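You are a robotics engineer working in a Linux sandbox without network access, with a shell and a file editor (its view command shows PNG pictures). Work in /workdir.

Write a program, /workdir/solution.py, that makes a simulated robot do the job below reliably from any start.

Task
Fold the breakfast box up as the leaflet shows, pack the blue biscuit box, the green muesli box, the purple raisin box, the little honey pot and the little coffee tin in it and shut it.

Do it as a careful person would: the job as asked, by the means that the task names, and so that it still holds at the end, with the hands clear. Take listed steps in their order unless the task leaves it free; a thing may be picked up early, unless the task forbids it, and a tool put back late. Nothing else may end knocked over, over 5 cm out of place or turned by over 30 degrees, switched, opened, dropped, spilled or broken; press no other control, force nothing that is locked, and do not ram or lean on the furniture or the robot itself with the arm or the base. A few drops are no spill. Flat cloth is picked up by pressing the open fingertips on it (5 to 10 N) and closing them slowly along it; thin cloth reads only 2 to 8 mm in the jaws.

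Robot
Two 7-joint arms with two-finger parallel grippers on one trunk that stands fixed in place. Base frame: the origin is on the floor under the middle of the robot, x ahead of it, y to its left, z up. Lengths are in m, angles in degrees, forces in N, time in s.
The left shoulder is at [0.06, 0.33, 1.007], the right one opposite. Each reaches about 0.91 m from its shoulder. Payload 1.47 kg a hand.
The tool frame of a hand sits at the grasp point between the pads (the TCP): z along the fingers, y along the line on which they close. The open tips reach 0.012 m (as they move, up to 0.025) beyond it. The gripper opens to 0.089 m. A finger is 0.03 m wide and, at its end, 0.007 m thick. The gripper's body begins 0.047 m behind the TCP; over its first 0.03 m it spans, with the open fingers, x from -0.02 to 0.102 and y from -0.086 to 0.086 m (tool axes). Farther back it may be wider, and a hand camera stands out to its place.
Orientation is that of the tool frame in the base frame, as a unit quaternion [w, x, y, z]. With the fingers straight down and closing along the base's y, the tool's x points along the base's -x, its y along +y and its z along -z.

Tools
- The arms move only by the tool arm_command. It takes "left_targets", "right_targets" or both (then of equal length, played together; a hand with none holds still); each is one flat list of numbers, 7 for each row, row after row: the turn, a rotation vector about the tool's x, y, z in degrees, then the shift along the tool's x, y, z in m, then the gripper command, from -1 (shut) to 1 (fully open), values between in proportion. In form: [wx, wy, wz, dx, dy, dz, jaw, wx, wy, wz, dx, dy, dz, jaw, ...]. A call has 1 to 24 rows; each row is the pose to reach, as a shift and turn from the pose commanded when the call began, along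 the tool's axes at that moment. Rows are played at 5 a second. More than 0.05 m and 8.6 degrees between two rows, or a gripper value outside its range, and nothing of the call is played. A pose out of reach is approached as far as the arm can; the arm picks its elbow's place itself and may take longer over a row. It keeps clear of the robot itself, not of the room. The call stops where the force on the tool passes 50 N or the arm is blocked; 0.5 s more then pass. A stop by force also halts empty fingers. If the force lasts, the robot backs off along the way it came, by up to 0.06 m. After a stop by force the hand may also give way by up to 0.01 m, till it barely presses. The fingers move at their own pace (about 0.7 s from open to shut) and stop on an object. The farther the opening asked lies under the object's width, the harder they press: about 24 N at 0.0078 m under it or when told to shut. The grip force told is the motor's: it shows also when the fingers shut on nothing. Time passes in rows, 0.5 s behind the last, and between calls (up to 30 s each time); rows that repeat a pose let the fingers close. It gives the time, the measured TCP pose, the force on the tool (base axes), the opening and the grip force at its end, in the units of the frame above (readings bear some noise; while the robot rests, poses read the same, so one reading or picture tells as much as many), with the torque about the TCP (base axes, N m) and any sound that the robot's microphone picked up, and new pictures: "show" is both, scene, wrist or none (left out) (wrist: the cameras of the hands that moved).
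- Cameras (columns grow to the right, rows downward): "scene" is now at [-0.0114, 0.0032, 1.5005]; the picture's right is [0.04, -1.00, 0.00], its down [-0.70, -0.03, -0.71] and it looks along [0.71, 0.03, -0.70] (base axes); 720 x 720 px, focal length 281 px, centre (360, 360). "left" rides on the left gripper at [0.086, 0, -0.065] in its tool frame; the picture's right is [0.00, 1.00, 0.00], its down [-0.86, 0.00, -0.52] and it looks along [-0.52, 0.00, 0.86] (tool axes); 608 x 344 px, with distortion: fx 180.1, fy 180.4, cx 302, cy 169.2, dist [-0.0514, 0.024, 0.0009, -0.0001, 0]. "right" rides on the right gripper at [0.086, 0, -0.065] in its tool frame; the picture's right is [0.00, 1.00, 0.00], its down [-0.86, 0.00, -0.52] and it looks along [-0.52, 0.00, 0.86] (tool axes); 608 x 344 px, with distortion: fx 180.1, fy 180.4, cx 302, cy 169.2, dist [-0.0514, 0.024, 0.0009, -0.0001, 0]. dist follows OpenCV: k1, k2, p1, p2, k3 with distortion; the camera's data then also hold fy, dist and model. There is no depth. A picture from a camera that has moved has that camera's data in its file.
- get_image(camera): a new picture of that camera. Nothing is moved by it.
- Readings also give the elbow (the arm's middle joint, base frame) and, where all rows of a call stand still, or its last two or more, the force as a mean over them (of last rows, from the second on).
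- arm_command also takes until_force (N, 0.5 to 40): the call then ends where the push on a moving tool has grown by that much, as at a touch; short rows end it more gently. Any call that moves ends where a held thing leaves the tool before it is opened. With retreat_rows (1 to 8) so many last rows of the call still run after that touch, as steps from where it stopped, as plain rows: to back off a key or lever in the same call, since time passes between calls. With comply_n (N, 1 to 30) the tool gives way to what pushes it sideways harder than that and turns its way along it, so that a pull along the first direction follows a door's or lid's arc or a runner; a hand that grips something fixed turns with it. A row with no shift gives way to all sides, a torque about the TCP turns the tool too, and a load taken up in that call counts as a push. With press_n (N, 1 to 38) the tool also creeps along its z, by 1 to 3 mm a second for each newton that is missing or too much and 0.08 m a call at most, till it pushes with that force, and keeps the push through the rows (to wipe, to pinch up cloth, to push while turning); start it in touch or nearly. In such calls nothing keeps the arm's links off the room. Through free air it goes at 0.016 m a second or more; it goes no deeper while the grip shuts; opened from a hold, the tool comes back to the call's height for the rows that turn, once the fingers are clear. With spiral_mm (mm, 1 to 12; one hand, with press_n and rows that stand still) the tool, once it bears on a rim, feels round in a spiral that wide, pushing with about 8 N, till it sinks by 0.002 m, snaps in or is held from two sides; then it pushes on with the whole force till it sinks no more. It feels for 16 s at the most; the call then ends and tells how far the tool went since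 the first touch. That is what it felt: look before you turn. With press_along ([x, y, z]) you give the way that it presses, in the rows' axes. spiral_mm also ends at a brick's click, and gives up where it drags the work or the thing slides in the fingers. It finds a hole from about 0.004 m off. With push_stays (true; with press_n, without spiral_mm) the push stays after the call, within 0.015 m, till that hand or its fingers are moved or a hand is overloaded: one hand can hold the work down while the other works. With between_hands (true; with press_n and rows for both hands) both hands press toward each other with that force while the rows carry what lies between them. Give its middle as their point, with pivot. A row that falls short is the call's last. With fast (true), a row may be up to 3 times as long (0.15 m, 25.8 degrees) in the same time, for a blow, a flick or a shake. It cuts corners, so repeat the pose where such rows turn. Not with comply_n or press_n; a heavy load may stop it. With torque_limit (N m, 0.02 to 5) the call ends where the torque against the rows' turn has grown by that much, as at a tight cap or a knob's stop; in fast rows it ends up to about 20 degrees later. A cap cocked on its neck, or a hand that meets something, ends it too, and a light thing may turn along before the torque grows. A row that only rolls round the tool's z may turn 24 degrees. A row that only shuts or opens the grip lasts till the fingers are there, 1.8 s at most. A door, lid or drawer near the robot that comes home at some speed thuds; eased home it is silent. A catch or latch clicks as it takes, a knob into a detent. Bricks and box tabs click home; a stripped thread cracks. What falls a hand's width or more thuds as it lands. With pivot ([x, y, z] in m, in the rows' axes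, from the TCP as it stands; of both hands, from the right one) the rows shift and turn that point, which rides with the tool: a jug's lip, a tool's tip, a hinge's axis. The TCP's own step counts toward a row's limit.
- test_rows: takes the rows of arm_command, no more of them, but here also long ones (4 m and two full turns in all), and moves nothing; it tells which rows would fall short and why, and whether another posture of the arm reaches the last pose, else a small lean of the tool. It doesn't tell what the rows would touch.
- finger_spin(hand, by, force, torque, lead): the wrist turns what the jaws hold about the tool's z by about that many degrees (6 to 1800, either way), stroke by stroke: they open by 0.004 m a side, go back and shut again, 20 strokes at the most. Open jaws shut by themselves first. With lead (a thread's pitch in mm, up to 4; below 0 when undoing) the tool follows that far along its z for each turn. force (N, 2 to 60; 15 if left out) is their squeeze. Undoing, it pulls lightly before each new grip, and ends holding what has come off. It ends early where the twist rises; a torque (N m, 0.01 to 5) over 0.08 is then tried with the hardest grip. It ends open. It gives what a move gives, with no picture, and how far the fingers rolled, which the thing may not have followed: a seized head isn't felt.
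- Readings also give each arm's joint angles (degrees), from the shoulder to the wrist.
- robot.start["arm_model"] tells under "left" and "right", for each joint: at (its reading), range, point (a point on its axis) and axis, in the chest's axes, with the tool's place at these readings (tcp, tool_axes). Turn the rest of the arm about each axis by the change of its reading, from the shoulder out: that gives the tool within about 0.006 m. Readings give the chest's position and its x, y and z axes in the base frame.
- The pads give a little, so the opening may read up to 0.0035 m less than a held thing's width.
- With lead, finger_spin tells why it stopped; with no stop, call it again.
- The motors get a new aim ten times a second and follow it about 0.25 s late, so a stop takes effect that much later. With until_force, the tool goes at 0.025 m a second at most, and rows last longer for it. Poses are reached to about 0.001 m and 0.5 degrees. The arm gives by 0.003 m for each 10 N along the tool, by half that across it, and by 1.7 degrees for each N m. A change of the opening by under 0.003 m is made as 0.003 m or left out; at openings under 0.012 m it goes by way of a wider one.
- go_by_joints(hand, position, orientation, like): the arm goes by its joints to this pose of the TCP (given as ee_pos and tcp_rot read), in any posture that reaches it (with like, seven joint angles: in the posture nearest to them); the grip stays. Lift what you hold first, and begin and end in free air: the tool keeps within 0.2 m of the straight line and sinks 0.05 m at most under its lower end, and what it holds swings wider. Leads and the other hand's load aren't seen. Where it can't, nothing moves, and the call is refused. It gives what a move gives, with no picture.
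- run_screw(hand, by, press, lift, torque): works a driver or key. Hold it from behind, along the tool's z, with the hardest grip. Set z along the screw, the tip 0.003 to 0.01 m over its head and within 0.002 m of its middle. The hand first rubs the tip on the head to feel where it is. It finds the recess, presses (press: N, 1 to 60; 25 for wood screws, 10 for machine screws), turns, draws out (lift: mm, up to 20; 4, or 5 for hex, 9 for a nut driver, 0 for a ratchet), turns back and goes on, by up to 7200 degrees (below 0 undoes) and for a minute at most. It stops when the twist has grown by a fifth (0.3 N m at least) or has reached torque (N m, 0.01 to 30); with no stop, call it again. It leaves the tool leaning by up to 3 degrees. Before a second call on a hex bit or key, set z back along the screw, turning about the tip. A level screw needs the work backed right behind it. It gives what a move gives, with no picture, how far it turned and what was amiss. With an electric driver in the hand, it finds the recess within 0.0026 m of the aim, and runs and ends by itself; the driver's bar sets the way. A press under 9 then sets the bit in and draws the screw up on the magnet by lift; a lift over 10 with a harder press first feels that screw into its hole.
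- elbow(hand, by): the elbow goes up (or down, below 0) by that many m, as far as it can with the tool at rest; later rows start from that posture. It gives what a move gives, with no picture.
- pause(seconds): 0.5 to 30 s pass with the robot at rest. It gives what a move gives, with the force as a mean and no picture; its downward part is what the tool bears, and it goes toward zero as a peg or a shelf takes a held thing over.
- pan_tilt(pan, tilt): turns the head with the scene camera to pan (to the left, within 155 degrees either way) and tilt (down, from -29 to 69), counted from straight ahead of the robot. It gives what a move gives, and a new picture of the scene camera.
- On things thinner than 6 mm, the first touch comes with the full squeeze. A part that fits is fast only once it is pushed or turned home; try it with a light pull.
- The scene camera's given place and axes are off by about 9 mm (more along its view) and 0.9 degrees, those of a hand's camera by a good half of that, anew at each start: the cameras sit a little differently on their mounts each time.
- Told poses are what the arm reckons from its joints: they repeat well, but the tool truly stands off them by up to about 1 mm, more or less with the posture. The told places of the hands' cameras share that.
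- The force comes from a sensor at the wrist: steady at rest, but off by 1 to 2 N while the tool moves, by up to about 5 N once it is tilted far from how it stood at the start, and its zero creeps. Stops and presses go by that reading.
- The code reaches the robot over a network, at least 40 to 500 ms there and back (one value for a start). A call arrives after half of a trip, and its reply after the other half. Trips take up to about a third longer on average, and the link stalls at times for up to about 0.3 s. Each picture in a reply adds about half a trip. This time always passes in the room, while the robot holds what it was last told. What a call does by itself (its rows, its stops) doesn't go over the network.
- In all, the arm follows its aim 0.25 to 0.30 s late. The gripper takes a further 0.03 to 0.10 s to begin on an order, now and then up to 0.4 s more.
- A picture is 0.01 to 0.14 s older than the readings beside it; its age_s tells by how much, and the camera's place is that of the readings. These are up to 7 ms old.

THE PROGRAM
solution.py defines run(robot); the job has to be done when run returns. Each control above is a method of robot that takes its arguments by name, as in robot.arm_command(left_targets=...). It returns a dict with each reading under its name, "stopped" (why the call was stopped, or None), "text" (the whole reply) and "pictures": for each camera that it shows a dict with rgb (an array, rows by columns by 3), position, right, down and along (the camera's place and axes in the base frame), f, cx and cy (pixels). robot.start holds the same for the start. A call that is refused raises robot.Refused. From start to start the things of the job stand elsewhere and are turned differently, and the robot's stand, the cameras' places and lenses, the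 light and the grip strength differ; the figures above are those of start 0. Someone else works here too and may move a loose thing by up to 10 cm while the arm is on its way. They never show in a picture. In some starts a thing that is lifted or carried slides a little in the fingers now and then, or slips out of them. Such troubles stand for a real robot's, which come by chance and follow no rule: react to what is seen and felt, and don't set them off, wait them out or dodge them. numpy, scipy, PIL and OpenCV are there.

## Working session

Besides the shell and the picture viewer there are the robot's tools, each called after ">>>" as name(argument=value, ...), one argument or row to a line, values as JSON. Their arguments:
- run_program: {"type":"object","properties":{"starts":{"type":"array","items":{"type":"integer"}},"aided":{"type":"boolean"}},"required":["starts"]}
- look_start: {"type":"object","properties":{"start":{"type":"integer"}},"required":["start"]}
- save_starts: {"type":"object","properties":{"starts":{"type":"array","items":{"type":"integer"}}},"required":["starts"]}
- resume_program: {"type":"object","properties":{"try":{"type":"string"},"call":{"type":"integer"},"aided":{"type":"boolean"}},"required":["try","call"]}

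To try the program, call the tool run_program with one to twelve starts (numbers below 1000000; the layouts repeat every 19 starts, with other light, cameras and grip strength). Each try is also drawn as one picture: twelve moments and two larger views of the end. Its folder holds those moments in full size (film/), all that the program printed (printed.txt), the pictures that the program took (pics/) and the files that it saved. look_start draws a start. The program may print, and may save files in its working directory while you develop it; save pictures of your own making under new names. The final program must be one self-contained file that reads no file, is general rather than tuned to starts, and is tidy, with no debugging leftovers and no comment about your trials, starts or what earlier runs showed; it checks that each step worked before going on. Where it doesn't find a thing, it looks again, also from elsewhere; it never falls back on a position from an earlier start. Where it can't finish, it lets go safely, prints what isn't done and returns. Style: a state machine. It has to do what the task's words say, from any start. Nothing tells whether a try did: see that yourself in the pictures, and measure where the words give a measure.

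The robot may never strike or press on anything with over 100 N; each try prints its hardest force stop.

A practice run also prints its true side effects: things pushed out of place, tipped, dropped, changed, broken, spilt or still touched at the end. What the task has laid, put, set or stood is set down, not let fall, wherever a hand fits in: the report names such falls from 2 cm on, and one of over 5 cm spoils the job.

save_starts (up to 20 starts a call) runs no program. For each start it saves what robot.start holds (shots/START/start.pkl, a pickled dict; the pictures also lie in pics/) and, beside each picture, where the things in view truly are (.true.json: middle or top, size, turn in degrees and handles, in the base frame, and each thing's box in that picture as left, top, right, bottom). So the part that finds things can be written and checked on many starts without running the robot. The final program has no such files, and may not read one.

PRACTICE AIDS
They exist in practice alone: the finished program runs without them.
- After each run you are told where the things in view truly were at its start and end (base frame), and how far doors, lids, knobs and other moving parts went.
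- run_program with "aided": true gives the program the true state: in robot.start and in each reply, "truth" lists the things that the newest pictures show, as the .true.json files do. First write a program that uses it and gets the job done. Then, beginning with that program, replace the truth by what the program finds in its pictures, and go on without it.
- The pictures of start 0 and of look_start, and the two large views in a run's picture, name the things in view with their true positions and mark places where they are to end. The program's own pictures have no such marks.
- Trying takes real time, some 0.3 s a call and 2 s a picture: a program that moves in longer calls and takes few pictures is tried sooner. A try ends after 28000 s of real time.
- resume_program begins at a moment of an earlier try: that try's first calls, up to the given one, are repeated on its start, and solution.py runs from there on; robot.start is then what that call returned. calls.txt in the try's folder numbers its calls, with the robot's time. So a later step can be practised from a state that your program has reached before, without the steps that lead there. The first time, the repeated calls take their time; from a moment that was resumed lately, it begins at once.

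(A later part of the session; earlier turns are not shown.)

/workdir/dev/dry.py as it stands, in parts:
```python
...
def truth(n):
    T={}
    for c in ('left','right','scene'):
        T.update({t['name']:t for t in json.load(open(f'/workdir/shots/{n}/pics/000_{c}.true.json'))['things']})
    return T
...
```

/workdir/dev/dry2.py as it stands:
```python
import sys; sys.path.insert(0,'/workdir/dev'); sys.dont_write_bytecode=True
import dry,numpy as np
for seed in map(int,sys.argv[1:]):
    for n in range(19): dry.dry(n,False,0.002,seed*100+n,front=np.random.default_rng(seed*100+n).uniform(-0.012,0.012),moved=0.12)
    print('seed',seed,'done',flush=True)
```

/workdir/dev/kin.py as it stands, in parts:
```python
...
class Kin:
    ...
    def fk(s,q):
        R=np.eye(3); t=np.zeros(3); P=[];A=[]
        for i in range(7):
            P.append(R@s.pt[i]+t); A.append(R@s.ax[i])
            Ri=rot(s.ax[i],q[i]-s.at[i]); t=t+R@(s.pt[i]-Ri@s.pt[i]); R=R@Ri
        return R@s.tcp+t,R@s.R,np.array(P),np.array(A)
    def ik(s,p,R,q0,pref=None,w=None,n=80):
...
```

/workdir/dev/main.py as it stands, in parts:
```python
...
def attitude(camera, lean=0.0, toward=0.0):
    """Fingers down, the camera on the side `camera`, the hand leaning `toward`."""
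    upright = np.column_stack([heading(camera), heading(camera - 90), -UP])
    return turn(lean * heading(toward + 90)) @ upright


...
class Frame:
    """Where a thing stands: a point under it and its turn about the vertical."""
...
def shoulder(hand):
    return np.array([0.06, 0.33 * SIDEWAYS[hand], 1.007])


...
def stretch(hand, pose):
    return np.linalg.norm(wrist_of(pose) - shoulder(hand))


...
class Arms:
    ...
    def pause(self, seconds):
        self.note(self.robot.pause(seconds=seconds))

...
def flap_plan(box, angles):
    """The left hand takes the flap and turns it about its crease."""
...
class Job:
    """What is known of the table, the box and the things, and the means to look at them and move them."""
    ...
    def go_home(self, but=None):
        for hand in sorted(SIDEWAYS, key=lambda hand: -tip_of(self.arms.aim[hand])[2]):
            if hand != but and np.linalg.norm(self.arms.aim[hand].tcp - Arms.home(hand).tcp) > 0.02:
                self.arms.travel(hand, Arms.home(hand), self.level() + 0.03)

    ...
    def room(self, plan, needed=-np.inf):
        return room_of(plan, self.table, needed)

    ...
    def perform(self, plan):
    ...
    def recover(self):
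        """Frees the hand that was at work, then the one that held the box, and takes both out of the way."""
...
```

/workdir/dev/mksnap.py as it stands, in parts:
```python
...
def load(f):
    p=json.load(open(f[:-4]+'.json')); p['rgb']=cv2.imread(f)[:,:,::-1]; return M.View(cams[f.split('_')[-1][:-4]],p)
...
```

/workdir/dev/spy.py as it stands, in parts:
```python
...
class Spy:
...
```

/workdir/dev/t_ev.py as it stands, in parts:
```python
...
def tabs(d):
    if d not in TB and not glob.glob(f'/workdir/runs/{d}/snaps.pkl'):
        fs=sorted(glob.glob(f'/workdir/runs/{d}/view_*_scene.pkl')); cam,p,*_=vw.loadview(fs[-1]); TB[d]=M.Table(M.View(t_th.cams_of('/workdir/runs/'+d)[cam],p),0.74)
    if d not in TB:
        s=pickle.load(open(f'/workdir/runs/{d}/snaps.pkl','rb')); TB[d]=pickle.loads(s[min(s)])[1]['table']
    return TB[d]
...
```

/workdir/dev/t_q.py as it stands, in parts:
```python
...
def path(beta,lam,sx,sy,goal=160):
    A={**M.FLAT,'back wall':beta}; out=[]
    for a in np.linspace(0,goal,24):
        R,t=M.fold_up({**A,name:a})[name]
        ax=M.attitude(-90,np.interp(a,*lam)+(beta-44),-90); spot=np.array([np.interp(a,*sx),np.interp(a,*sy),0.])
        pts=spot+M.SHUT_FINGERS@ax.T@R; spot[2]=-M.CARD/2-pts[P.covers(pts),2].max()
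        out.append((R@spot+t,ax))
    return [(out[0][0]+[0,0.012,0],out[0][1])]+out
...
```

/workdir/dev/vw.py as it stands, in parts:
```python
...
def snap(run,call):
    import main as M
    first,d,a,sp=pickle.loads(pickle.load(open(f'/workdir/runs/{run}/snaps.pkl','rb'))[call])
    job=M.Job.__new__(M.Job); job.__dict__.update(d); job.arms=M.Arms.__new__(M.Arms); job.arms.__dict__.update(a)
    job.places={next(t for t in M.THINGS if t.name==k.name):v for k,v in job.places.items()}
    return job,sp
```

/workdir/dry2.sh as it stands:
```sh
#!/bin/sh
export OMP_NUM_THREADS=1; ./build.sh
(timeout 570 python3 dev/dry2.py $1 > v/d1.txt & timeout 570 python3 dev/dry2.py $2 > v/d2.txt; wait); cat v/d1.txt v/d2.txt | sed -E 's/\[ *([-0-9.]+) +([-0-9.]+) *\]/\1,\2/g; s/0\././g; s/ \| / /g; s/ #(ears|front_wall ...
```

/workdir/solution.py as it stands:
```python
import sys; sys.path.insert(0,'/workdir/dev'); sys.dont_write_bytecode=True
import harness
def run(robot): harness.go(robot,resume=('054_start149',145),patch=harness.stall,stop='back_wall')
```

>>> resume_program(
  try="054_start149",
  call=145,
  aided=true,
)

```text
start 149: the program ran to its end; ended at 576 s after 62 calls; force stops 0; side effects: none; picture: runs/056_start149/film.png
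truly, at the start (base frame, m): breakfast box middle [0.553, 0.071, 0.741], turned -106.0 degrees; blue biscuit box middle [0.521, 0.355, 0.75], turned 18.0 degrees; breakfast box inside top [0.554, 0.071, 0.743], turned -106.0 degrees; green muesli box middle [0.723, -0.302, 0.75], turned 89.0 degrees; purple raisin box middle [0.641, 0.411, 0.749], turned 34.0 degrees; little honey pot middle [0.534, -0.218, 0.75], turned 148.0 degrees; little coffee tin middle [0.723, 0.251, 0.75], turned 178.0 degrees; breakfast box right front ear middle [0.429, -0.025, 0.741], turned to -0.0 degrees (shut 90.0, open 0.0); breakfast box right side middle [0.518, -0.051, 0.741], turned to 0.0 degrees (shut 90.0, open 0.0); breakfast box right back ear middle [0.605, -0.076, 0.741], turned to 0.0 degrees (shut 90.0, open 0.0); breakfast box left front ear middle [0.499, 0.218, 0.741], turned to -0.0 degrees (shut 90.0, open 0.0); breakfast box inner wall middle [0.41, 0.112, 0.741], turned to -0.0 degrees (shut 90.0, open 0.0); breakfast box wall top middle [0.437, 0.104, 0.741], turned to -0.0 degrees (shut 90.0, open 0.0); breakfast box front wall middle [0.464, 0.096, 0.741], turned to -0.0 degrees (shut 90.0, open 0.0); breakfast box left side middle [0.588, 0.193, 0.741], turned to 0.0 degrees (shut 90.0, open 0.0); breakfast box right lid wing middle [0.695, -0.09, 0.741], turned to 0.0 degrees (shut 90.0, open 0.0)
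truly, at the end (base frame, m): breakfast box middle [0.512, -0.103, 0.742], turned -1.0 degrees; blue biscuit box middle [0.521, 0.355, 0.75], turned 18.0 degrees; breakfast box inside top [0.512, -0.101, 0.743], turned -1.0 degrees; green muesli box middle [0.723, -0.302, 0.75], turned 89.0 degrees; purple raisin box middle [0.641, 0.411, 0.749], turned 34.0 degrees; little honey pot middle [0.539, -0.451, 0.75], turned 148.0 degrees; little coffee tin middle [0.723, 0.251, 0.75], turned 178.0 degrees; breakfast box left front ear middle [0.439, -0.165, 0.767], turned to 89.6 degrees (shut 90.0, open 0.0); breakfast box wall top middle [0.512, -0.166, 0.792], turned to 84.1 degrees (shut 90.0, open 0.0); breakfast box front wall middle [0.512, -0.17, 0.767], turned to 89.5 degrees (shut 90.0, open 0.0); breakfast box inner wall middle [0.512, -0.163, 0.768], turned to 95.0 degrees (shut 90.0, open 0.0); breakfast box left side middle [0.411, -0.102, 0.767], turned to 89.7 degrees (shut 90.0, open 0.0); breakfast box lid flap middle [0.515, 0.158, 0.742], turned to -0.0 degrees (shut 90.0, open 0.0); breakfast box left lid wing middle [0.399, 0.08, 0.742], turned to 0.5 degrees (shut 90.0, open 0.0)
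truly, parts that move: breakfast box right front ear turns from 90 (shut) to 0 (open) degrees: -0 at the start, -0 to 106 on the way, 89.6 at the end; breakfast box right side turns from 90 (shut) to 0 (open) degrees: 0 at the start, 0 to 91.5 on the way, 88.9 at the end; breakfast box right back ear turns from 90 (shut) to 0 (open) degrees: 0 at the start, 0 to 88.6 on the way, 88.3 at the end; breakfast box left front ear turns from 90 (shut) to 0 (open) degrees: -0 at the start, -0 to 94.2 on the way, 89.6 at the end; breakfast box inner wall turns from 90 (shut) to 0 (open) degrees: -0 at the start, -0 to 109.4 on the way, 95 at the end; breakfast box wall top turns from 90 (shut) to 0 (open) degrees: -0 at the start, -0 to 98.3 on the way, 84.1 at the end; breakfast box front wall turns from 90 (shut) to 0 (open) degrees: -0 at the start, -0.3 to 90.7 on the way, 89.5 at the end; breakfast box left side turns from 90 (shut) to 0 (open) degrees: 0 at the start, 0 to 91.2 on the way, 89.7 at the end
```

```bash
cd /workdir; cat runs/056_start149/log.txt | grep -v "go_home\|view_of\|pic:" | sed -E 's/front_wall>work //; s/work>//' | cut -c1-170 | tail -n +17
```

```text
162 r(21,-54,27) F(0,-2,8) w28 FW=90 IW=43 rfE=93 rS=92 WT=98
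163 r(22,-55,10) F(1,-1,6) w27 IW=58 rfE=91
164 r(22,-55,9) F(2,0,5) w26 IW=60
165 pause l(-100,28,4) F(0,2,15) w3 r(21,-56,9) F(2,0,6) w26
166 r(20,-56,14) F(0,-1,-2) w25 box(1,-1,5;0,2) IW=62
167 pause l(-100,28,4) F(0,1,13) w3 r(20,-56,14) F(1,-1,-1) w25
Trouble in locking the front wall: the right hand has not got hold
168 recover>release r(20,-57,85) F(1,0,0) w37 box(1,-2,1;0,0) FW=52 IW=35 lfE=87 rfE=85 rS=80 WT=57
169 recover>release l(-103,31,65) F(0,1,-1) w15 lfE=84 lS=80
== front_wall at 173 t=485 real=206 cpu=1
   box [ 0.512 -0.099] -0.4 err [-1.   1.1] -0.4 FW=52/52 WT=45/57 IW=46/35 rS=77/80 rfE=99/85 lS=85/80 lfE=97/84
179 travel l(-105,29,74) F(0,0,0) w41
180 feel l(-104,29,8) F(0,0,0) w41
181 l(-100,28,6) F(1,1,2) w3 box(1,-3,1;0,0) lfE=87 lS=90
182 l(-100,28,6) F(-2,2,18) w3
183 travel r(20,-123,99) F(1,-1,0) w70
184 travel r(20,-124,100) F(1,-1,0) w70 ELBOW 32  ## right hand out of reach, approached as far as the arm can: row 1
185 feel r(20,-74,49) F(1,-1,0) w70
186 r(21,-46,65) F(1,-4,-1) w71 box(2,-3,3;0,1) FW=88 lfE=90 rfE=102
187 r(20,-51,42) F(1,-2,1) w38 box(2,-1,2;0,0) IW=41 rfE=94 rS=87  ## stopped in row 21 (right hand): the held thing left the tool
188 l(-100,29,5) F(-1,5,18) w3 r(22,-56,10) F(1,-3,6) w27 FW=90 IW=60 rfE=91 rS=90
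189 r(22,-60,9) F(1,0,5) w19 IW=88 rfE=90
190 pause l(-100,28,5) F(0,4,16) w3 r(21,-61,9) F(1,-1,6) w18 IW=92 rS=88
191 r(21,-66,12) F(3,-5,-3) w10 IW=109
192 pause l(-100,28,5) F(-2,6,18) w3 r(21,-66,12) F(3,-5,-3) w10
193 r(20,-63,80) F(1,0,0) w30 box(1,-3,1;0,0) IW=103
194 travel r(30,-60,84) F(1,-1,0) w0
195 r(30,-60,58) F(1,0,0) w0
196 r(30,-57,45) F(-5,1,13) w0 IW=95  ## heard: click, click
197 pause l(-100,27,4) F(1,2,15) w3 r(30,-57,45) F(-4,1,13) w0
198 r(30,-60,58) F(1,-1,0) w0 box(1,-6,1;-1,0)
199 r(29,-61,84) F(1,-1,0) w0
200 l(-101,28,5) F(0,0,0) w3 box(-0,-4,2;-1,0)
201 l(-100,28,76) F(0,0,0) w34
== front_wall at 201 t=563 real=377 cpu=5
   box [ 0.512 -0.103] -0.7 err [0.5 0.2] 0.3 FW=89/90 WT=87/84 IW=90/95 rS=89/89 rfE=98/90 lS=91/90 lfE=97/90
stopped
end t=576 real=399 cpu=8
```

```bash
cd /workdir && cp -r src v/src_056; for r in runs/03[4-9]_* runs/047* runs/054*; do [ -f $r/log.txt ] || continue; n=$(grep -c "set_down>feel" $r/log.txt); echo "$r carries=$n"; grep "carry.*left the tool" $r/log.txt | cut -c1-140; done | awk '/carries=/{h=$0; split($2,a,"="); t+=a[2]; n++; next} {print h " :: " $0} END{print n, t}'; grep -h "Trouble" runs/039*/printed.txt
```

```text
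runs/038_start64 carries=6 :: 318 move_thing>carry l(-180,-5,54) F(0,-1,0) w60 biscuit(-187,16,9;4,0)  ## stopped in row 24 (left hand): the held thing left the tool
runs/054_start145 carries=8 :: 339 move_thing>carry l(-277,28,32) F(0,0,0) w60  ## stopped in row 6 (left hand): the held thing left the tool
runs/054_start149 carries=6 :: 318 move_thing>carry l(-180,-5,69) F(0,0,0) w60 biscuit(-183,-3,10;2,0)  ## stopped in row 18 (left hand): the held thing left the tool
runs/054_start149 carries=6 :: 347 move_thing>carry l(-208,23,35) F(0,0,0) w40 raisin(-257,75,9;37,0)  ## stopped in row 16 (left hand): the held thing left the tool
33 89
Trouble in packing the things: the right hand has not got hold
Trouble in shutting the lid: stopped in row 14 (left hand): the force on the tool passed its limit at 50 N (the readings are from after the stop); the commanded pose is now the measured one
Trouble in shutting the lid: stopped in row 20 (left hand): the force on the tool passed its limit at 50 N (the readings are from after the stop); the commanded pose is now the measured one
Trouble in shutting the lid: no headway with the lid
```

```bash
cd /workdir && ./build.sh && python3 - <<'EOF'
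import ast,re,collections
s=open('dev/main.py').read(); t=ast.parse(s)
words=collections.Counter(re.findall(r'[A-Za-z_]\w*',s))
names=set()
for n in ast.walk(t):
    if isinstance(n,(ast.FunctionDef,ast.ClassDef)): names.add(n.name)
    if isinstance(n,ast.Name) and isinstance(n.ctx,ast.Store): names.add(n.id)
    if isinstance(n,ast.Attribute) and isinstance(n.ctx,ast.Store): names.add(n.attr)
    if isinstance(n,ast.alias): names.add(n.asname or n.name)
print([n for n in names if words[n]<2])
# unused locals / args
for f in ast.walk(t):
    if isinstance(f,ast.FunctionDef):
        loads={n.id for n in ast.walk(f) if isinstance(n,ast.Name) and isinstance(n.ctx,ast.Load)}
        st={n.id for n in ast.walk(f) if isinstance(n,ast.Name) and isinstance(n.ctx,ast.Store)}|{a.arg for a in f.args.args}
        u=[x for x in st-loads if x not in('_','self')]
        if u: print(f.name,u)
attrs_store={n.attr for n in ast.walk(t) if isinstance(n,ast.Attribute) and isinstance(n.ctx,ast.Store)}
attrs_load={n.attr for n in ast.walk(t) if isinstance(n,ast.Attribute) and isinstance(n.ctx,ast.Load)}
print(attrs_store-attrs_load)
print(len(s.splitlines()))
EOF
grep -n "#" dev/main.py; grep -n "print(\|open(\|truth" dev/main.py; cat build.sh
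```

```text
[]
set()
1979
31:# ---------------------------------------------------------------- geometry
109:# ---------------------------------------------------------------- the arms
370:# ---------------------------------------------------------------- the box and the things
485:# ---------------------------------------------------------------- seeing
814:# ---------------------------------------------------------------- plans
815:#
816:# A plan is a list of moves. It is only geometry, so it can be weighed before anything moves.
1249:# ---------------------------------------------------------------- weighing plans
1310:# ---------------------------------------------------------------- the job
1342:    # ---- looking
1522:    # ---- moving
1772:# ---------------------------------------------------------------- the states
1773:#
1774:# Each state looks first and does one thing; it names the next state only once it sees its own work done.
1972:            print(f'Trouble in {STEPS[name]}: {trouble}')
1977:                print('Not done: ' + ', '.join(list(STEPS.values())[list(STEPS).index(name):]) + '.')
1979:    print('The box is folded, packed and shut.')
#!/bin/sh
cat /workdir/src/*.py > /workdir/dev/main.py
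```

```bash
cd /workdir && timeout 578 ./dry2.sh "1 2" "3 4" | cut -c1-500
```

```text
seed 1 done
seed 2 done
seed 3 done
seed 4 done
```

```bash
cd /workdir && cp dev/main.py solution.py && cp dev/main.py v/main_057.py && cp -r src v/src_057 && md5sum solution.py
```

```text
00bdb571f01d5dd72532bb017a633ca4  solution.py
```

>>> run_program(
  starts=[147,148,150,151],
)

```text
start 147: the program ran to its end; ended at 1116 s after 400 calls; force stops 0; side effects: none; picture: runs/057_start147/film.png
truly, at the start (base frame, m): breakfast box middle [0.552, -0.001, 0.741], turned -119.0 degrees; blue biscuit box middle [0.481, 0.444, 0.75], turned 45.0 degrees; breakfast box inside top [0.554, -0.002, 0.743], turned -119.0 degrees; green muesli box middle [0.61, -0.371, 0.75], turned 8.0 degrees; purple raisin box middle [0.66, 0.207, 0.749], turned 97.0 degrees; little honey pot middle [0.576, -0.233, 0.75], turned 44.0 degrees; little coffee tin middle [0.674, 0.373, 0.75], turned 117.0 degrees; breakfast box right side middle [0.49, -0.111, 0.741], turned to 0.0 degrees (shut 90.0, open 0.0); breakfast box right front ear middle [0.41, -0.066, 0.741], turned to -0.0 degrees (shut 90.0, open 0.0); breakfast box left front ear middle [0.533, 0.155, 0.741], turned to -0.0 degrees (shut 90.0, open 0.0); breakfast box right back ear middle [0.57, -0.156, 0.741], turned to 0.0 degrees (shut 90.0, open 0.0); breakfast box inner wall middle [0.423, 0.071, 0.741], turned to -0.0 degrees (shut 90.0, open 0.0); breakfast box front wall middle [0.472, 0.044, 0.741], turned to -0.0 degrees (shut 90.0, open 0.0); breakfast box wall top middle [0.447, 0.058, 0.741], turned to -0.0 degrees (shut 90.0, open 0.0); breakfast box left side middle [0.614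, 0.11, 0.741], turned to 0.0 degrees (shut 90.0, open 0.0); breakfast box back wall middle [0.632, -0.045, 0.741], turned to -0.0 degrees (shut 90.0, open 0.0)
truly, at the end (base frame, m): breakfast box middle [0.508, -0.105, 0.741], turned -1.0 degrees; blue biscuit box middle [0.467, -0.08, 0.753], turned -1.0 degrees; breakfast box inside top [0.508, -0.103, 0.743], turned -1.0 degrees; green muesli box middle [0.556, -0.082, 0.753], turned -1.0 degrees; purple raisin box middle [0.51, -0.132, 0.752], turned -1.0 degrees; little honey pot middle [0.57, -0.132, 0.753], turned 13.0 degrees; little coffee tin middle [0.447, -0.131, 0.753], turned 56.0 degrees; breakfast box wall top middle [0.507, -0.168, 0.792], turned to 87.9 degrees (shut 90.0, open 0.0); breakfast box front wall middle [0.507, -0.172, 0.767], turned to 89.4 degrees (shut 90.0, open 0.0); breakfast box lid flap middle [0.507, -0.16, 0.773], turned to 88.0 degrees (shut 90.0, open 0.0); breakfast box inner wall middle [0.507, -0.165, 0.767], turned to 91.3 degrees (shut 90.0, open 0.0); breakfast box left side middle [0.406, -0.104, 0.767], turned to 89.4 degrees (shut 90.0, open 0.0); breakfast box left lid wing middle [0.412, -0.1, 0.774], turned to 93.1 degrees (shut 90.0, open 0.0); breakfast box lid middle [0.508, -0.098, 0.793], turned to 91.5 degrees (shut 90.0, open 0.0)
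truly, parts that move: breakfast box right side turns from 90 (shut) to 0 (open) degrees: 0 at the start, 0 to 135.7 on the way, 89.3 at the end; breakfast box right front ear turns from 90 (shut) to 0 (open) degrees: -0 at the start, -2.6 to 144.1 on the way, 89.6 at the end; breakfast box left front ear turns from 90 (shut) to 0 (open) degrees: -0 at the start, -2.9 to 144.2 on the way, 89.6 at the end; breakfast box right back ear turns from 90 (shut) to 0 (open) degrees: 0 at the start, -2.6 to 153.3 on the way, 89.4 at the end; breakfast box inner wall turns from 90 (shut) to 0 (open) degrees: -0 at the start, -0 to 109 on the way, 91.3 at the end; breakfast box front wall turns from 90 (shut) to 0 (open) degrees: -0 at the start, -0.1 to 90.8 on the way, 89.4 at the end; breakfast box wall top turns from 90 (shut) to 0 (open) degrees: -0 at the start, -0 to 98.4 on the way, 87.9 at the end; breakfast box left side turns from 90 (shut) to 0 (open) degrees: 0 at the start, 0 to 135.9 on the way, 89.4 at the end
Trouble in packing the things: the right hand has not got hold
The box is folded, packed and shut.

start 148: the program ran to its end; ended at 1115 s after 393 calls; force stops 0; side effects: none; picture: runs/057_start148/film.png
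truly, at the start (base frame, m): breakfast box middle [0.531, -0.179, 0.741], turned -106.0 degrees; blue biscuit box middle [0.613, 0.145, 0.75], turned -113.0 degrees; breakfast box inside top [0.533, -0.18, 0.743], turned -106.0 degrees; green muesli box middle [0.671, -0.461, 0.75], turned -156.0 degrees; purple raisin box middle [0.442, 0.134, 0.749], turned -132.0 degrees; little honey pot middle [0.499, -0.415, 0.75], turned 127.0 degrees; little coffee tin middle [0.635, 0.034, 0.75], turned -65.0 degrees; breakfast box right side middle [0.497, -0.301, 0.741], turned to 0.0 degrees (shut 90.0, open 0.0); breakfast box right back ear middle [0.585, -0.326, 0.741], turned to 0.0 degrees (shut 90.0, open 0.0); breakfast box right front ear middle [0.408, -0.276, 0.741], turned to -0.0 degrees (shut 90.0, open 0.0); breakfast box back wall middle [0.62, -0.204, 0.741], turned to -0.0 degrees (shut 90.0, open 0.0); breakfast box right lid wing middle [0.674, -0.34, 0.741], turned to 0.0 degrees (shut 90.0, open 0.0); breakfast box front wall middle [0.443, -0.155, 0.741], turned to -0.0 degrees (shut 90.0, open 0.0); breakfast box left front ear middle [0.476, -0.033, 0.741], turned to -0.0 degrees (shut 90.0, open 0.0); breakfast box wall top middle [0.415, -0.147, 0.741], turned to -0.0 degrees (shut 90.0, open 0.0); breakfast box inner wall middle [0.389, -0.139, 0.741], turned to -0.0 degrees (shut 90.0, open 0.0)
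truly, at the end (base frame, m): breakfast box middle [0.489, -0.103, 0.741], turned 0.0 degrees; blue biscuit box middle [0.446, -0.079, 0.753], turned 180.0 degrees; breakfast box inside top [0.489, -0.101, 0.743], turned 0.0 degrees; green muesli box middle [0.537, -0.08, 0.753], turned 0.0 degrees; purple raisin box middle [0.49, -0.129, 0.752], turned 180.0 degrees; little honey pot middle [0.551, -0.129, 0.753], turned 103.0 degrees; little coffee tin middle [0.427, -0.13, 0.753], turned -126.0 degrees; breakfast box wall top middle [0.488, -0.166, 0.792], turned to 88.3 degrees (shut 90.0, open 0.0); breakfast box front wall middle [0.488, -0.17, 0.767], turned to 89.4 degrees (shut 90.0, open 0.0); breakfast box inner wall middle [0.488, -0.162, 0.767], turned to 90.9 degrees (shut 90.0, open 0.0); breakfast box lid flap middle [0.488, -0.158, 0.77], turned to 87.9 degrees (shut 90.0, open 0.0); breakfast box left side middle [0.387, -0.102, 0.767], turned to 89.3 degrees (shut 90.0, open 0.0); breakfast box left lid wing middle [0.392, -0.099, 0.773], turned to 92.2 degrees (shut 90.0, open 0.0); breakfast box lid middle [0.489, -0.096, 0.791], turned to 92.0 degrees (shut 90.0, open 0.0); breakfast box left back ear middle [0.415, -0.039, 0.767], turned to 89.5 degrees (shut 90.0, open 0.0)
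truly, parts that move: breakfast box right side turns from 90 (shut) to 0 (open) degrees: 0 at the start, 0 to 134.8 on the way, 89.2 at the end; breakfast box right back ear turns from 90 (shut) to 0 (open) degrees: 0 at the start, -1.1 to 151.6 on the way, 89.5 at the end; breakfast box right front ear turns from 90 (shut) to 0 (open) degrees: -0 at the start, -1.2 to 143.5 on the way, 89.6 at the end; breakfast box back wall turns from 90 (shut) to 0 (open) degrees: -0 at the start, -1.5 to 90.5 on the way, 88.2 at the end; breakfast box right lid wing turns from 90 (shut) to 0 (open) degrees: 0 at the start, 0 to 153.5 on the way, 90.2 at the end; breakfast box front wall turns from 90 (shut) to 0 (open) degrees: -0 at the start, -0.1 to 90.8 on the way, 89.4 at the end; breakfast box left front ear turns from 90 (shut) to 0 (open) degrees: -0 at the start, -5.2 to 145.1 on the way, 89.6 at the end; breakfast box wall top turns from 90 (shut) to 0 (open) degrees: -0 at the start, -0 to 98.1 on the way, 88.3 at the end
The box is folded, packed and shut.

start 150: the program ran to its end; ended at 1107 s after 393 calls; force stops 0; side effects: none; picture: runs/057_start150/film.png
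truly, at the start (base frame, m): breakfast box middle [0.591, -0.033, 0.741], turned -114.0 degrees; blue biscuit box middle [0.449, 0.244, 0.75], turned 31.0 degrees; breakfast box inside top [0.592, -0.033, 0.743], turned -114.0 degrees; green muesli box middle [0.381, -0.17, 0.75], turned 170.0 degrees; purple raisin box middle [0.694, 0.329, 0.749], turned 101.0 degrees; little honey pot middle [0.46, -0.189, 0.75], turned 82.0 degrees; little coffee tin middle [0.536, 0.198, 0.75], turned 71.0 degrees; breakfast box right front ear middle [0.454, -0.109, 0.741], turned to -0.0 degrees (shut 90.0, open 0.0); breakfast box right side middle [0.538, -0.148, 0.741], turned to 0.0 degrees (shut 90.0, open 0.0); breakfast box front wall middle [0.507, 0.005, 0.741], turned to -0.0 degrees (shut 90.0, open 0.0); breakfast box wall top middle [0.481, 0.017, 0.741], turned to -0.0 degrees (shut 90.0, open 0.0); breakfast box inner wall middle [0.456, 0.029, 0.741], turned to -0.0 degrees (shut 90.0, open 0.0); breakfast box right back ear middle [0.621, -0.185, 0.741], turned to 0.0 degrees (shut 90.0, open 0.0); breakfast box left front ear middle [0.559, 0.121, 0.741], turned to -0.0 degrees (shut 90.0, open 0.0); breakfast box back wall middle [0.674, -0.071, 0.741], turned to -0.0 degrees (shut 90.0, open 0.0); breakfast box right lid wing middle [0.708, -0.213, 0.741], turned to 0.0 degrees (shut 90.0, open 0.0)
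truly, at the end (base frame, m): breakfast box middle [0.489, -0.104, 0.741], turned 0.0 degrees; blue biscuit box middle [0.446, -0.08, 0.753], turned 0.0 degrees; breakfast box inside top [0.489, -0.102, 0.743], turned 0.0 degrees; green muesli box middle [0.535, -0.08, 0.753], turned 180.0 degrees; purple raisin box middle [0.489, -0.131, 0.752], turned 0.0 degrees; little honey pot middle [0.553, -0.131, 0.753], turned 42.0 degrees; little coffee tin middle [0.427, -0.128, 0.753], turned 11.0 degrees; breakfast box wall top middle [0.489, -0.167, 0.792], turned to 87.0 degrees (shut 90.0, open 0.0); breakfast box front wall middle [0.489, -0.171, 0.767], turned to 89.4 degrees (shut 90.0, open 0.0); breakfast box lid flap middle [0.489, -0.16, 0.773], turned to 88.9 degrees (shut 90.0, open 0.0); breakfast box inner wall middle [0.489, -0.164, 0.767], turned to 92.2 degrees (shut 90.0, open 0.0); breakfast box left side middle [0.387, -0.104, 0.767], turned to 89.1 degrees (shut 90.0, open 0.0); breakfast box left lid wing middle [0.393, -0.101, 0.774], turned to 93.5 degrees (shut 90.0, open 0.0); breakfast box lid middle [0.489, -0.097, 0.792], turned to 90.9 degrees (shut 90.0, open 0.0); breakfast box left back ear middle [0.415, -0.04, 0.767], turned to 89.5 degrees (shut 90.0, open 0.0)
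truly, parts that move: breakfast box right front ear turns from 90 (shut) to 0 (open) degrees: -0 at the start, -1.4 to 143.3 on the way, 89.6 at the end; breakfast box right side turns from 90 (shut) to 0 (open) degrees: 0 at the start, 0 to 135 on the way, 89.1 at the end; breakfast box front wall turns from 90 (shut) to 0 (open) degrees: -0 at the start, -0.1 to 90.8 on the way, 89.4 at the end; breakfast box wall top turns from 90 (shut) to 0 (open) degrees: -0 at the start, -0 to 97.6 on the way, 87 at the end; breakfast box inner wall turns from 90 (shut) to 0 (open) degrees: -0 at the start, -0 to 109.1 on the way, 92.2 at the end; breakfast box right back ear turns from 90 (shut) to 0 (open) degrees: 0 at the start, -1.4 to 151.1 on the way, 89.5 at the end; breakfast box left front ear turns from 90 (shut) to 0 (open) degrees: -0 at the start, -1.5 to 146.2 on the way, 89.6 at the end; breakfast box back wall turns from 90 (shut) to 0 (open) degrees: -0 at the start, -1.5 to 90.5 on the way, 88.3 at the end
Trouble in folding the sides up: the right hand has not got hold
Trouble in folding the lid's wings and flap: the left hand out of reach
Trouble in folding the lid's wings and flap: the left hand out of reach
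Trouble in folding the lid's wings and flap: the left hand out of reach
The box is folded, packed and shut.

start 151: the program ran to its end; ended at 1196 s after 404 calls; force stops 0; side effects: none; picture: runs/057_start151/film.png
truly, at the start (base frame, m): breakfast box middle [0.6, -0.204, 0.741], turned 153.0 degrees; blue biscuit box middle [0.629, 0.071, 0.75], turned 133.0 degrees; breakfast box inside top [0.599, -0.206, 0.743], turned 153.0 degrees; green muesli box middle [0.719, -0.528, 0.75], turned 98.0 degrees; purple raisin box middle [0.718, 0.039, 0.749], turned 41.0 degrees; little honey pot middle [0.411, -0.489, 0.75], turned -41.0 degrees; little coffee tin middle [0.423, 0.042, 0.75], turned 68.0 degrees; breakfast box right lid wing middle [0.415, -0.313, 0.741], turned to 0.0 degrees (shut 90.0, open 0.0); breakfast box lid middle [0.519, -0.363, 0.741], turned to -0.0 degrees (shut 90.0, open 0.0); breakfast box lid flap middle [0.482, -0.436, 0.741], turned to 0.0 degrees (shut 90.0, open 0.0); breakfast box right back ear middle [0.446, -0.228, 0.741], turned to 0.0 degrees (shut 90.0, open 0.0); breakfast box back wall middle [0.559, -0.286, 0.741], turned to -0.0 degrees (shut 90.0, open 0.0); breakfast box right side middle [0.487, -0.147, 0.741], turned to 0.0 degrees (shut 90.0, open 0.0); breakfast box left lid wing middle [0.621, -0.418, 0.741], turned to 0.0 degrees (shut 90.0, open 0.0); breakfast box right front ear middle [0.529, -0.064, 0.741], turned to -0.0 degrees (shut 90.0, open 0.0); breakfast box left back ear middle [0.671, -0.343, 0.741], turned to 0.0 degrees (shut 90.0, open 0.0)
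truly, at the end (base frame, m): breakfast box middle [0.49, -0.101, 0.741], turned -1.0 degrees; blue biscuit box middle [0.448, -0.074, 0.753], turned -1.0 degrees; breakfast box inside top [0.49, -0.1, 0.743], turned -1.0 degrees; green muesli box middle [0.536, -0.08, 0.753], turned -1.0 degrees; purple raisin box middle [0.49, -0.127, 0.752], turned -1.0 degrees; little honey pot middle [0.552, -0.129, 0.753], turned -72.0 degrees; little coffee tin middle [0.429, -0.125, 0.753], turned 7.0 degrees; breakfast box wall top middle [0.489, -0.165, 0.792], turned to 87.0 degrees (shut 90.0, open 0.0); breakfast box front wall middle [0.489, -0.168, 0.767], turned to 89.4 degrees (shut 90.0, open 0.0); breakfast box inner wall middle [0.489, -0.161, 0.767], turned to 92.2 degrees (shut 90.0, open 0.0); breakfast box lid flap middle [0.489, -0.157, 0.772], turned to 87.6 degrees (shut 90.0, open 0.0); breakfast box left side middle [0.388, -0.1, 0.767], turned to 89.2 degrees (shut 90.0, open 0.0); breakfast box left lid wing middle [0.393, -0.096, 0.774], turned to 91.0 degrees (shut 90.0, open 0.0); breakfast box lid middle [0.49, -0.094, 0.792], turned to 91.9 degrees (shut 90.0, open 0.0)
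truly, parts that move: breakfast box right lid wing turns from 90 (shut) to 0 (open) degrees: 0 at the start, 0 to 147.8 on the way, 87.8 at the end; breakfast box lid turns from 90 (shut) to 0 (open) degrees: -0 at the start, -0.4 to 91.9 on the way, 91.9 at the end; breakfast box lid flap turns from 90 (shut) to 0 (open) degrees: 0 at the start, 0 to 113 on the way, 87.6 at the end; breakfast box right back ear turns from 90 (shut) to 0 (open) degrees: 0 at the start, -0.3 to 151.8 on the way, 89.4 at the end; breakfast box back wall turns from 90 (shut) to 0 (open) degrees: -0 at the start, -1.5 to 90.5 on the way, 87.4 at the end; breakfast box right side turns from 90 (shut) to 0 (open) degrees: 0 at the start, 0 to 134.3 on the way, 89.2 at the end; breakfast box left lid wing turns from 90 (shut) to 0 (open) degrees: 0 at the start, 0 to 153.6 on the way, 91 at the end; breakfast box right front ear turns from 90 (shut) to 0 (open) degrees: -0 at the start, -0.3 to 142.9 on the way, 89.6 at the end
The box is folded, packed and shut.
```

```bash
cd /workdir && md5sum solution.py && ls runs/057_start150 && ls runs/057_start150/pics | grep png | tr '\n' ' ' && cat runs/057_start150/printed.txt && sed -n '175,300p' runs/057_start150/calls.txt | awk '{printf "%s:%s:%s ", $1,$2,substr($4,1,5)}'
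```

```text
00bdb571f01d5dd72532bb017a633ca4  solution.py
calls.txt
film
film.png
pics
printed.txt
solution.py
000_left.png 000_right.png 000_scene.png 004_scene.png 005_scene.png 006_scene.png 013_left.png 016_left.png 018_left.png 025_right.png 027_right.png 031_right.png 034_scene.png 036_right.png 039_scene.png 041_right.png 051_right.png 054_scene.png 080_right.png 082_scene.png 104_right.png 107_scene.png 110_right.png 120_right.png 122_scene.png 124_right.png 135_right.png 138_scene.png 140_left.png 151_right.png 154_scene.png 163_right.png 165_scene.png 186_right.png 188_scene.png 210_right.png 212_scene.png 249_right.png 251_scene.png 268_right.png 270_scene.png 285_right.png 288_scene.png 304_right.png 307_scene.png 323_right.png 326_scene.png 328_right.png 337_right.png 341_scene.png 343_right.png 352_right.png 355_scene.png 362_left.png 365_scene.png 368_left.png 377_left.png 379_scene.png 381_left.png 390_left.png 393_scene.png 395_left.png 404_left.png 414_right.png 437_right.png Trouble in folding the sides up: the right hand has not got hold
Trouble in folding the lid's wings and flap: the left hand out of reach
Trouble in folding the lid's wings and flap: the left hand out of reach
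Trouble in folding the lid's wings and flap: the left hand out of reach
The box is folded, packed and shut.
175:477.1:get_i 176:482.5:arm_c 177:486.6:arm_c 178:488.4:arm_c 179:489.6:arm_c 180:493.1:arm_c 181:497.1:arm_c 182:498.3:arm_c 183:499.4:arm_c 184:504.0:arm_c 185:508.6:arm_c 186:514.1:arm_c 187:515.1:arm_c 188:518.7:pause 189:523.9:arm_c 190:527.2:arm_c 191:530.4:arm_c 192:536.6:arm_c 193:538.8:arm_c 194:543.4:arm_c 195:550.0:pause 196:552.1:arm_c 197:558.7:pause 198:561.1:arm_c 199:562.2:arm_c 200:563.4:arm_c 201:566.2:arm_c 202:567.8:pause 203:569.5:arm_c 204:570.3:arm_c 205:571.5:arm_c 206:573.8:arm_c 207:577.6:arm_c 208:579.7:arm_c 209:579.8:get_i 210:585.5:arm_c 211:585.6:get_i 212:590.0:arm_c 213:593.7:arm_c 214:595.9:arm_c 215:599.1:arm_c 216:600.5:elbow 217:603.0:arm_c 218:611.0:arm_c 219:615.0:arm_c 220:617.0:arm_c 221:622.6:pause 222:626.5:arm_c 223:628.5:arm_c 224:632.5:arm_c 225:633.9:elbow 226:636.7:arm_c 227:636.8:get_i 228:640.9:arm_c 229:641.0:get_i 230:646.7:arm_c 231:651.8:arm_c 232:654.1:arm_c 233:657.5:arm_c 234:662.8:arm_c 235:668.0:arm_c 236:676.6:pause 237:680.0:arm_c 238:681.1:arm_c 239:683.7:arm_c 240:686.9:arm_c 241:691.2:arm_c 242:692.5:elbow 243:692.6:get_i 244:696.4:arm_c 245:697.9:elbow 246:697.9:get_i 247:703.2:arm_c 248:708.3:arm_c 249:710.7:arm_c 250:716.1:arm_c 251:717.7:arm_c 252:718.8:elbow 253:724.0:arm_c 254:729.5:arm_c 255:738.1:pause 256:741.5:arm_c 257:742.7:arm_c 258:745.3:arm_c 259:748.2:arm_c 260:752.4:arm_c 261:752.5:get_i 262:756.4:arm_c 263:757.8:elbow 264:757.9:get_i 265:763.4:arm_c 266:766.8:arm_c 267:769.2:arm_c 268:772.6:arm_c 269:774.3:arm_c 270:775.1:arm_c 271:776.4:arm_c 272:777.9:arm_c 273:778.7:arm_c 274:779.5:arm_c 275:781.0:arm_c 276:784.4:arm_c 277:786.4:elbow 278:790.0:arm_c 279:791.1:arm_c 280:791.2:get_i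 281:795.7:arm_c 282:797.1:elbow 283:797.2:get_i 284:803.4:arm_c 285:803.5:get_i 286:804.8:arm_c 287:810.0:arm_c 288:811.9:arm_c 289:817.3:arm_c 290:818.8:arm_c 291:823.1:arm_c 292:825.4:arm_c 293:830.2:arm_c 294:830.3:get_i 295:835.0:arm_c 296:836.5:elbow 297:837.5:arm_c 298:837.6:get_i 299:842.5:arm_c 300:842.6:get_i 
```

View /workdir/runs/057_start150/film.png

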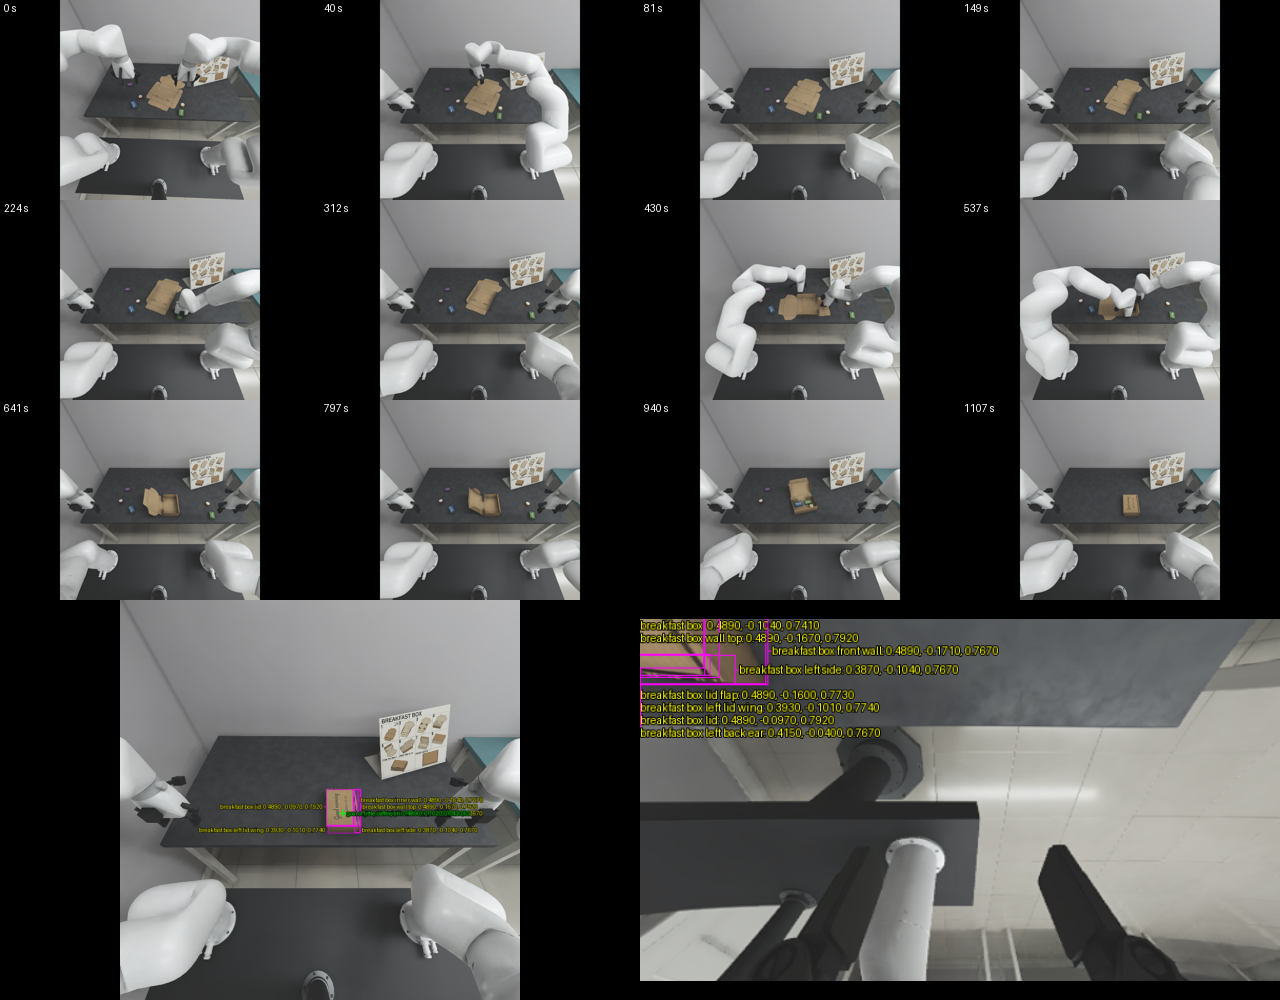

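```bash
cd /workdir && cat dev/kin.py; cd dev; python3 - <<'EOF'
import pickle,numpy as np
st=pickle.load(open('../shots/17/start.pkl','rb'))
m=st['arm_model']['left']
print(m if not isinstance(m,dict) else {k:(v if k!='joints' else [j['range'] for j in v]) for k,v in m.items()})
EOF
cat t_w.py
```

```text
import numpy as np
from scipy.spatial.transform import Rotation as Rot
def q2R(q): return Rot.from_quat([q[1],q[2],q[3],q[0]]).as_matrix()
def R2q(R):
    x,y,z,w=Rot.from_matrix(R).as_quat(); return [float(w),float(x),float(y),float(z)]
def unit(v): v=np.asarray(v,float); return v/np.linalg.norm(v)
def frame(z,x):
    z=unit(z); x=np.asarray(x,float); x=unit(x-z*(x@z)); return np.c_[x,np.cross(z,x),z]
def rot(axis,deg):
    x,y,z=axis; a=np.radians(deg); K=np.array([[0,-z,y],[z,0,-x],[-y,x,0.]])
    return np.eye(3)+np.sin(a)*K+(1-np.cos(a))*K@K
class Kin:
    def __init__(s,start,h):
        m=start['arm_model'][h]; c=np.array(start['chest position']); A=np.array(start['chest axes']).T
        s.at=np.array(m['at']); s.lo,s.hi=np.array(m['range']).T
        s.pt=np.array(m['point'])@A.T+c; s.ax=np.array([unit(A@a) for a in m['axis']])
        s.tcp=A@m['tcp']+c; T=A@np.array(m['tool_axes']).T; s.R=frame(T[:,2],T[:,0]); s.h=h
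    def fk(s,q):
        R=np.eye(3); t=np.zeros(3); P=[];A=[]
        for i in range(7):
            P.append(R@s.pt[i]+t); A.append(R@s.ax[i])
            Ri=rot(s.ax[i],q[i]-s.at[i]); t=t+R@(s.pt[i]-Ri@s.pt[i]); R=R@Ri
        return R@s.tcp+t,R@s.R,np.array(P),np.array(A)
    def ik(s,p,R,q0,pref=None,w=None,n=80):
        q=np.array(q0,float)
        for it in range(n):
            pp,RR,P,A=s.fk(q)
            e=np.r_[p-pp,0.3*Rot.from_matrix(R@RR.T).as_rotvec()]
            J=np.vstack([np.cross(A,pp-P).T,0.3*A.T])
            Ji=J.T@np.linalg.inv(J@J.T+1e-4*np.eye(6))
            dq=np.degrees(Ji@e)
            if pref is not None and it<n-15:
                nv=np.linalg.svd(J)[2][-1]
                dq+=0.3*nv*(nv@(w*(pref-q)))/max(nv@(w*nv),0.2)
            m=np.abs(dq).max()
            q=np.clip(q+dq*min(1,15/max(m,1e-9)),s.lo+3,s.hi-3)
            if m<0.02: break
        pp,RR,P,A=s.fk(q)
        return q,np.linalg.norm(np.r_[p-pp,0.3*Rot.from_matrix(R@RR.T).as_rotvec()])
{'at': [87.21, -30.46, -62.85, 118.82, -27.51, 77.68, -145.67], 'range': [[-175.0, 175.0], [-116.0, 118.0], [-175.0, 175.0], [-3.0, 181.0], [-175.0, 175.0], [-95.0, 178.0], [-175.0, 175.0]], 'point': [[0.06, 0.33, 0.0], [0.06, 0.33, 0.0], [0.0528, 0.4783, 0.2526], [0.1004, 0.46, 0.2647], [0.4092, 0.2928, 0.259], [0.4092, 0.2928, 0.259], [0.472, 0.25, 0.162]], 'axis': [[0.0, 0.0, -1.0], [0.9988, 0.0487, 0.0], [0.0247, -0.5063, -0.862], [0.4185, 0.7883, -0.451], [-0.8073, 0.5504, 0.2128], [0.5633, 0.8262, 0.0002], [-0.0007, 0.0002, 1.0]], 'slides': [False, False, False, False, False, False, False], 'tcp': [0.4721, 0.25, 0.0122], 'tool_axes': [[-1.0, -0.0008, -0.0007], [-0.0008, 1.0, -0.0002], [0.0007, -0.0002, -1.0]]}
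import sys,pickle; sys.path.insert(0,'/workdir/dev'); sys.dont_write_bytecode=True
import numpy as np, main as M
from vw import snap
np.set_printoptions(suppress=True,precision=3,linewidth=200)
job,sp=snap('047_start141',188)
A={**job.angles,'back wall':44.}
for x,y in ((0.49,-0.1),(0.51,-0.1),(0.51,-0.16),(0.565,-0.1),(0.565,-0.16),(0.565,-0.2),(0.545,-0.16)):
  for yaw in (0,20,40):
    box=M.Frame(x,y,0.74,yaw)
    P={'back':M.back_plan(box),'lw':M.wing_plan(box,A,-1,153),'rw':M.wing_plan(box,A,1,153),'flap':M.flap_plan(box,A)}
    print(x,y,yaw,{k:round(float(job.room(p)),3) for k,p in P.items()})
box=M.Frame(0.51,-0.1,0.74,0)
for s in (-1,1):
    p=M.wing_plan(box,A,s,153); L=M.hand_balls('left',p[2].paths['left'][-1])
    for a,q in zip([0,0,*np.linspace(0,153,24)[::3]],p[3].paths['right']+p[4].paths['right']+p[5].paths['right'][::3]):
        B=M.hand_balls('right',q); name=M.SIDE_NAME[s]+' wing'
        bb=M.box_balls(box,{**A,name:a})
        print(s,round(a),np.round(box.local(M.tip_of(q))*1000),'hand gap %.3f'%M.gap_between(L,B),'box gap %.3f'%M.gap_between(B[[2,3,6,7,8,9]],bb))
```

```bash
cd /workdir/dev && python3 - <<'EOF'
import pickle,numpy as np, main as M
from vw import snap
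from kin import Kin
np.set_printoptions(suppress=True,precision=3,linewidth=200)
st=pickle.load(open('../shots/17/start.pkl','rb'))
def exact(hand,pose):
    z=pose.axes[:,2]; P=pose.tcp-0.247*z-M.shoulder(hand); a=P@z; r=np.linalg.norm(P-a*z)
    return np.hypot(a,r-0.076)
job,_=snap('054_start149',145); A={**M.FLAT,**M.FRONT_LOCKED,'back wall':43.,'left wing':90.,'right wing':90.}
K=Kin(st,'left')
for bx,yaw in (((0.49,-0.1),0),((0.499,-0.13),0),((0.51,-0.1),20),((0.552,-0.1),40)):
    box=M.Frame(*bx,0.74,yaw); p=M.flap_plan(box,A); q=np.array([-20.,-30,0,140,0,75,-20]); print(bx,yaw,'room %.3f'%job.room(p))
    for pose in p[3].paths['left'][::2]:
        q,e=K.ik(pose.tcp,pose.axes,q,n=200)
        if pose is p[3].paths['left'][-1] or e>0.001: print('  stretch %.3f exact %.3f err %.4f'%(M.stretch('left',pose),exact('left',pose),e),q.round())
# the two known shortfalls
box=M.Frame(0.505,-0.108,0.74,18.1)
for z in (0.037,0.065):
    pose=box.pose([0.18,-0.005,z],M.attitude(90),0.07); print('known',M.stretch('left',pose),exact('left',pose))
P=K.fk(K.at)[2]; print(np.linalg.norm(P[3]-P[0]),np.linalg.norm(P[4]-P[3]))
for q4 in (-3,0,5,10,15,20,30):
    q=K.at.copy(); q[3]=q4; P=K.fk(q)[2]; print(q4,np.linalg.norm(P[4]-P[0]).round(4),end='; ')
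EOF
```

```text
(0.49, -0.1) 0 room 0.088
  stretch 0.622 exact 0.550 err 0.0000 [ 37.  36.  11.  85. -34.  95.  56.]
(0.499, -0.13) 0 room 0.060
  stretch 0.650 exact 0.578 err 0.0000 [ 42.  41.   7.  75. -32.  98.  54.]
(0.51, -0.1) 20 room 0.072
  stretch 0.638 exact 0.573 err 0.0000 [ 26.  42.  26.  77. -30. 107.  75.]
(0.552, -0.1) 40 room 0.040
  stretch 0.670 exact 0.608 err 0.0000 [ 22.  52.  34.  62. -25. 116.  94.]
known 0.7307491347434347 0.6537513751486635
known 0.7333334991605623 0.6558708589132195
0.297654581688238 0.35120616452448555
-3 0.6325; 0 0.636; 5 0.641; 10 0.6448; 15 0.6473; 20 0.6487; 30 0.6476; 
```

```bash
cd /workdir && cat > dev/probe.py <<'EOF'
import pickle,numpy as np,traceback
import main as M
from spy import Spy
def go(robot,call,fn):
    spy=Spy(robot,call); r=spy.pause(seconds=0.5); spy.start={**robot.start,**r}
    job=M.Job(spy); spy.job=job
    spy.get_image(camera='scene')
    job.table=pickle.load(open('/workdir/dev/tabs.pkl','rb'))[17]
    t=spy.truth['breakfast box']; job.box=M.Frame(*t['centre'][:2],0.74,t['yaw']); job.locked=True
    job.angles={**M.FLAT,**M.FRONT_LOCKED,'back wall':43.,'left wing':91.,'right wing':89.,'left back ear':87.,'right back ear':87.}
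    note=job.arms.note
    def note2(reply):
        print('      q',np.round(reply['left_joint angles']),'elbow',np.round(reply['left_elbow'],2)); return note(reply)
    job.arms.note=note2; note2(r); print(job.box.origin,job.box.yaw)
    for i in range(4):
        try:
            if i==0: fn(job)
            job.go_home(); break
        except M.Trouble as e:
            print('Trouble',e)
            try: job.recover()
            except M.Trouble as e: print('in recover',e)
def flap(job): job.perform(M.flap_plan(job.box,job.angles))
EOF
cat > solution.py <<'EOF'
import sys; sys.path.insert(0,'/workdir/dev'); sys.dont_write_bytecode=True
import probe
def run(robot): probe.go(robot,264,probe.flap)
EOF
sed -i 's/\[:220\]/[:300]/' dev/spy.py
```

```text
(no output)
```

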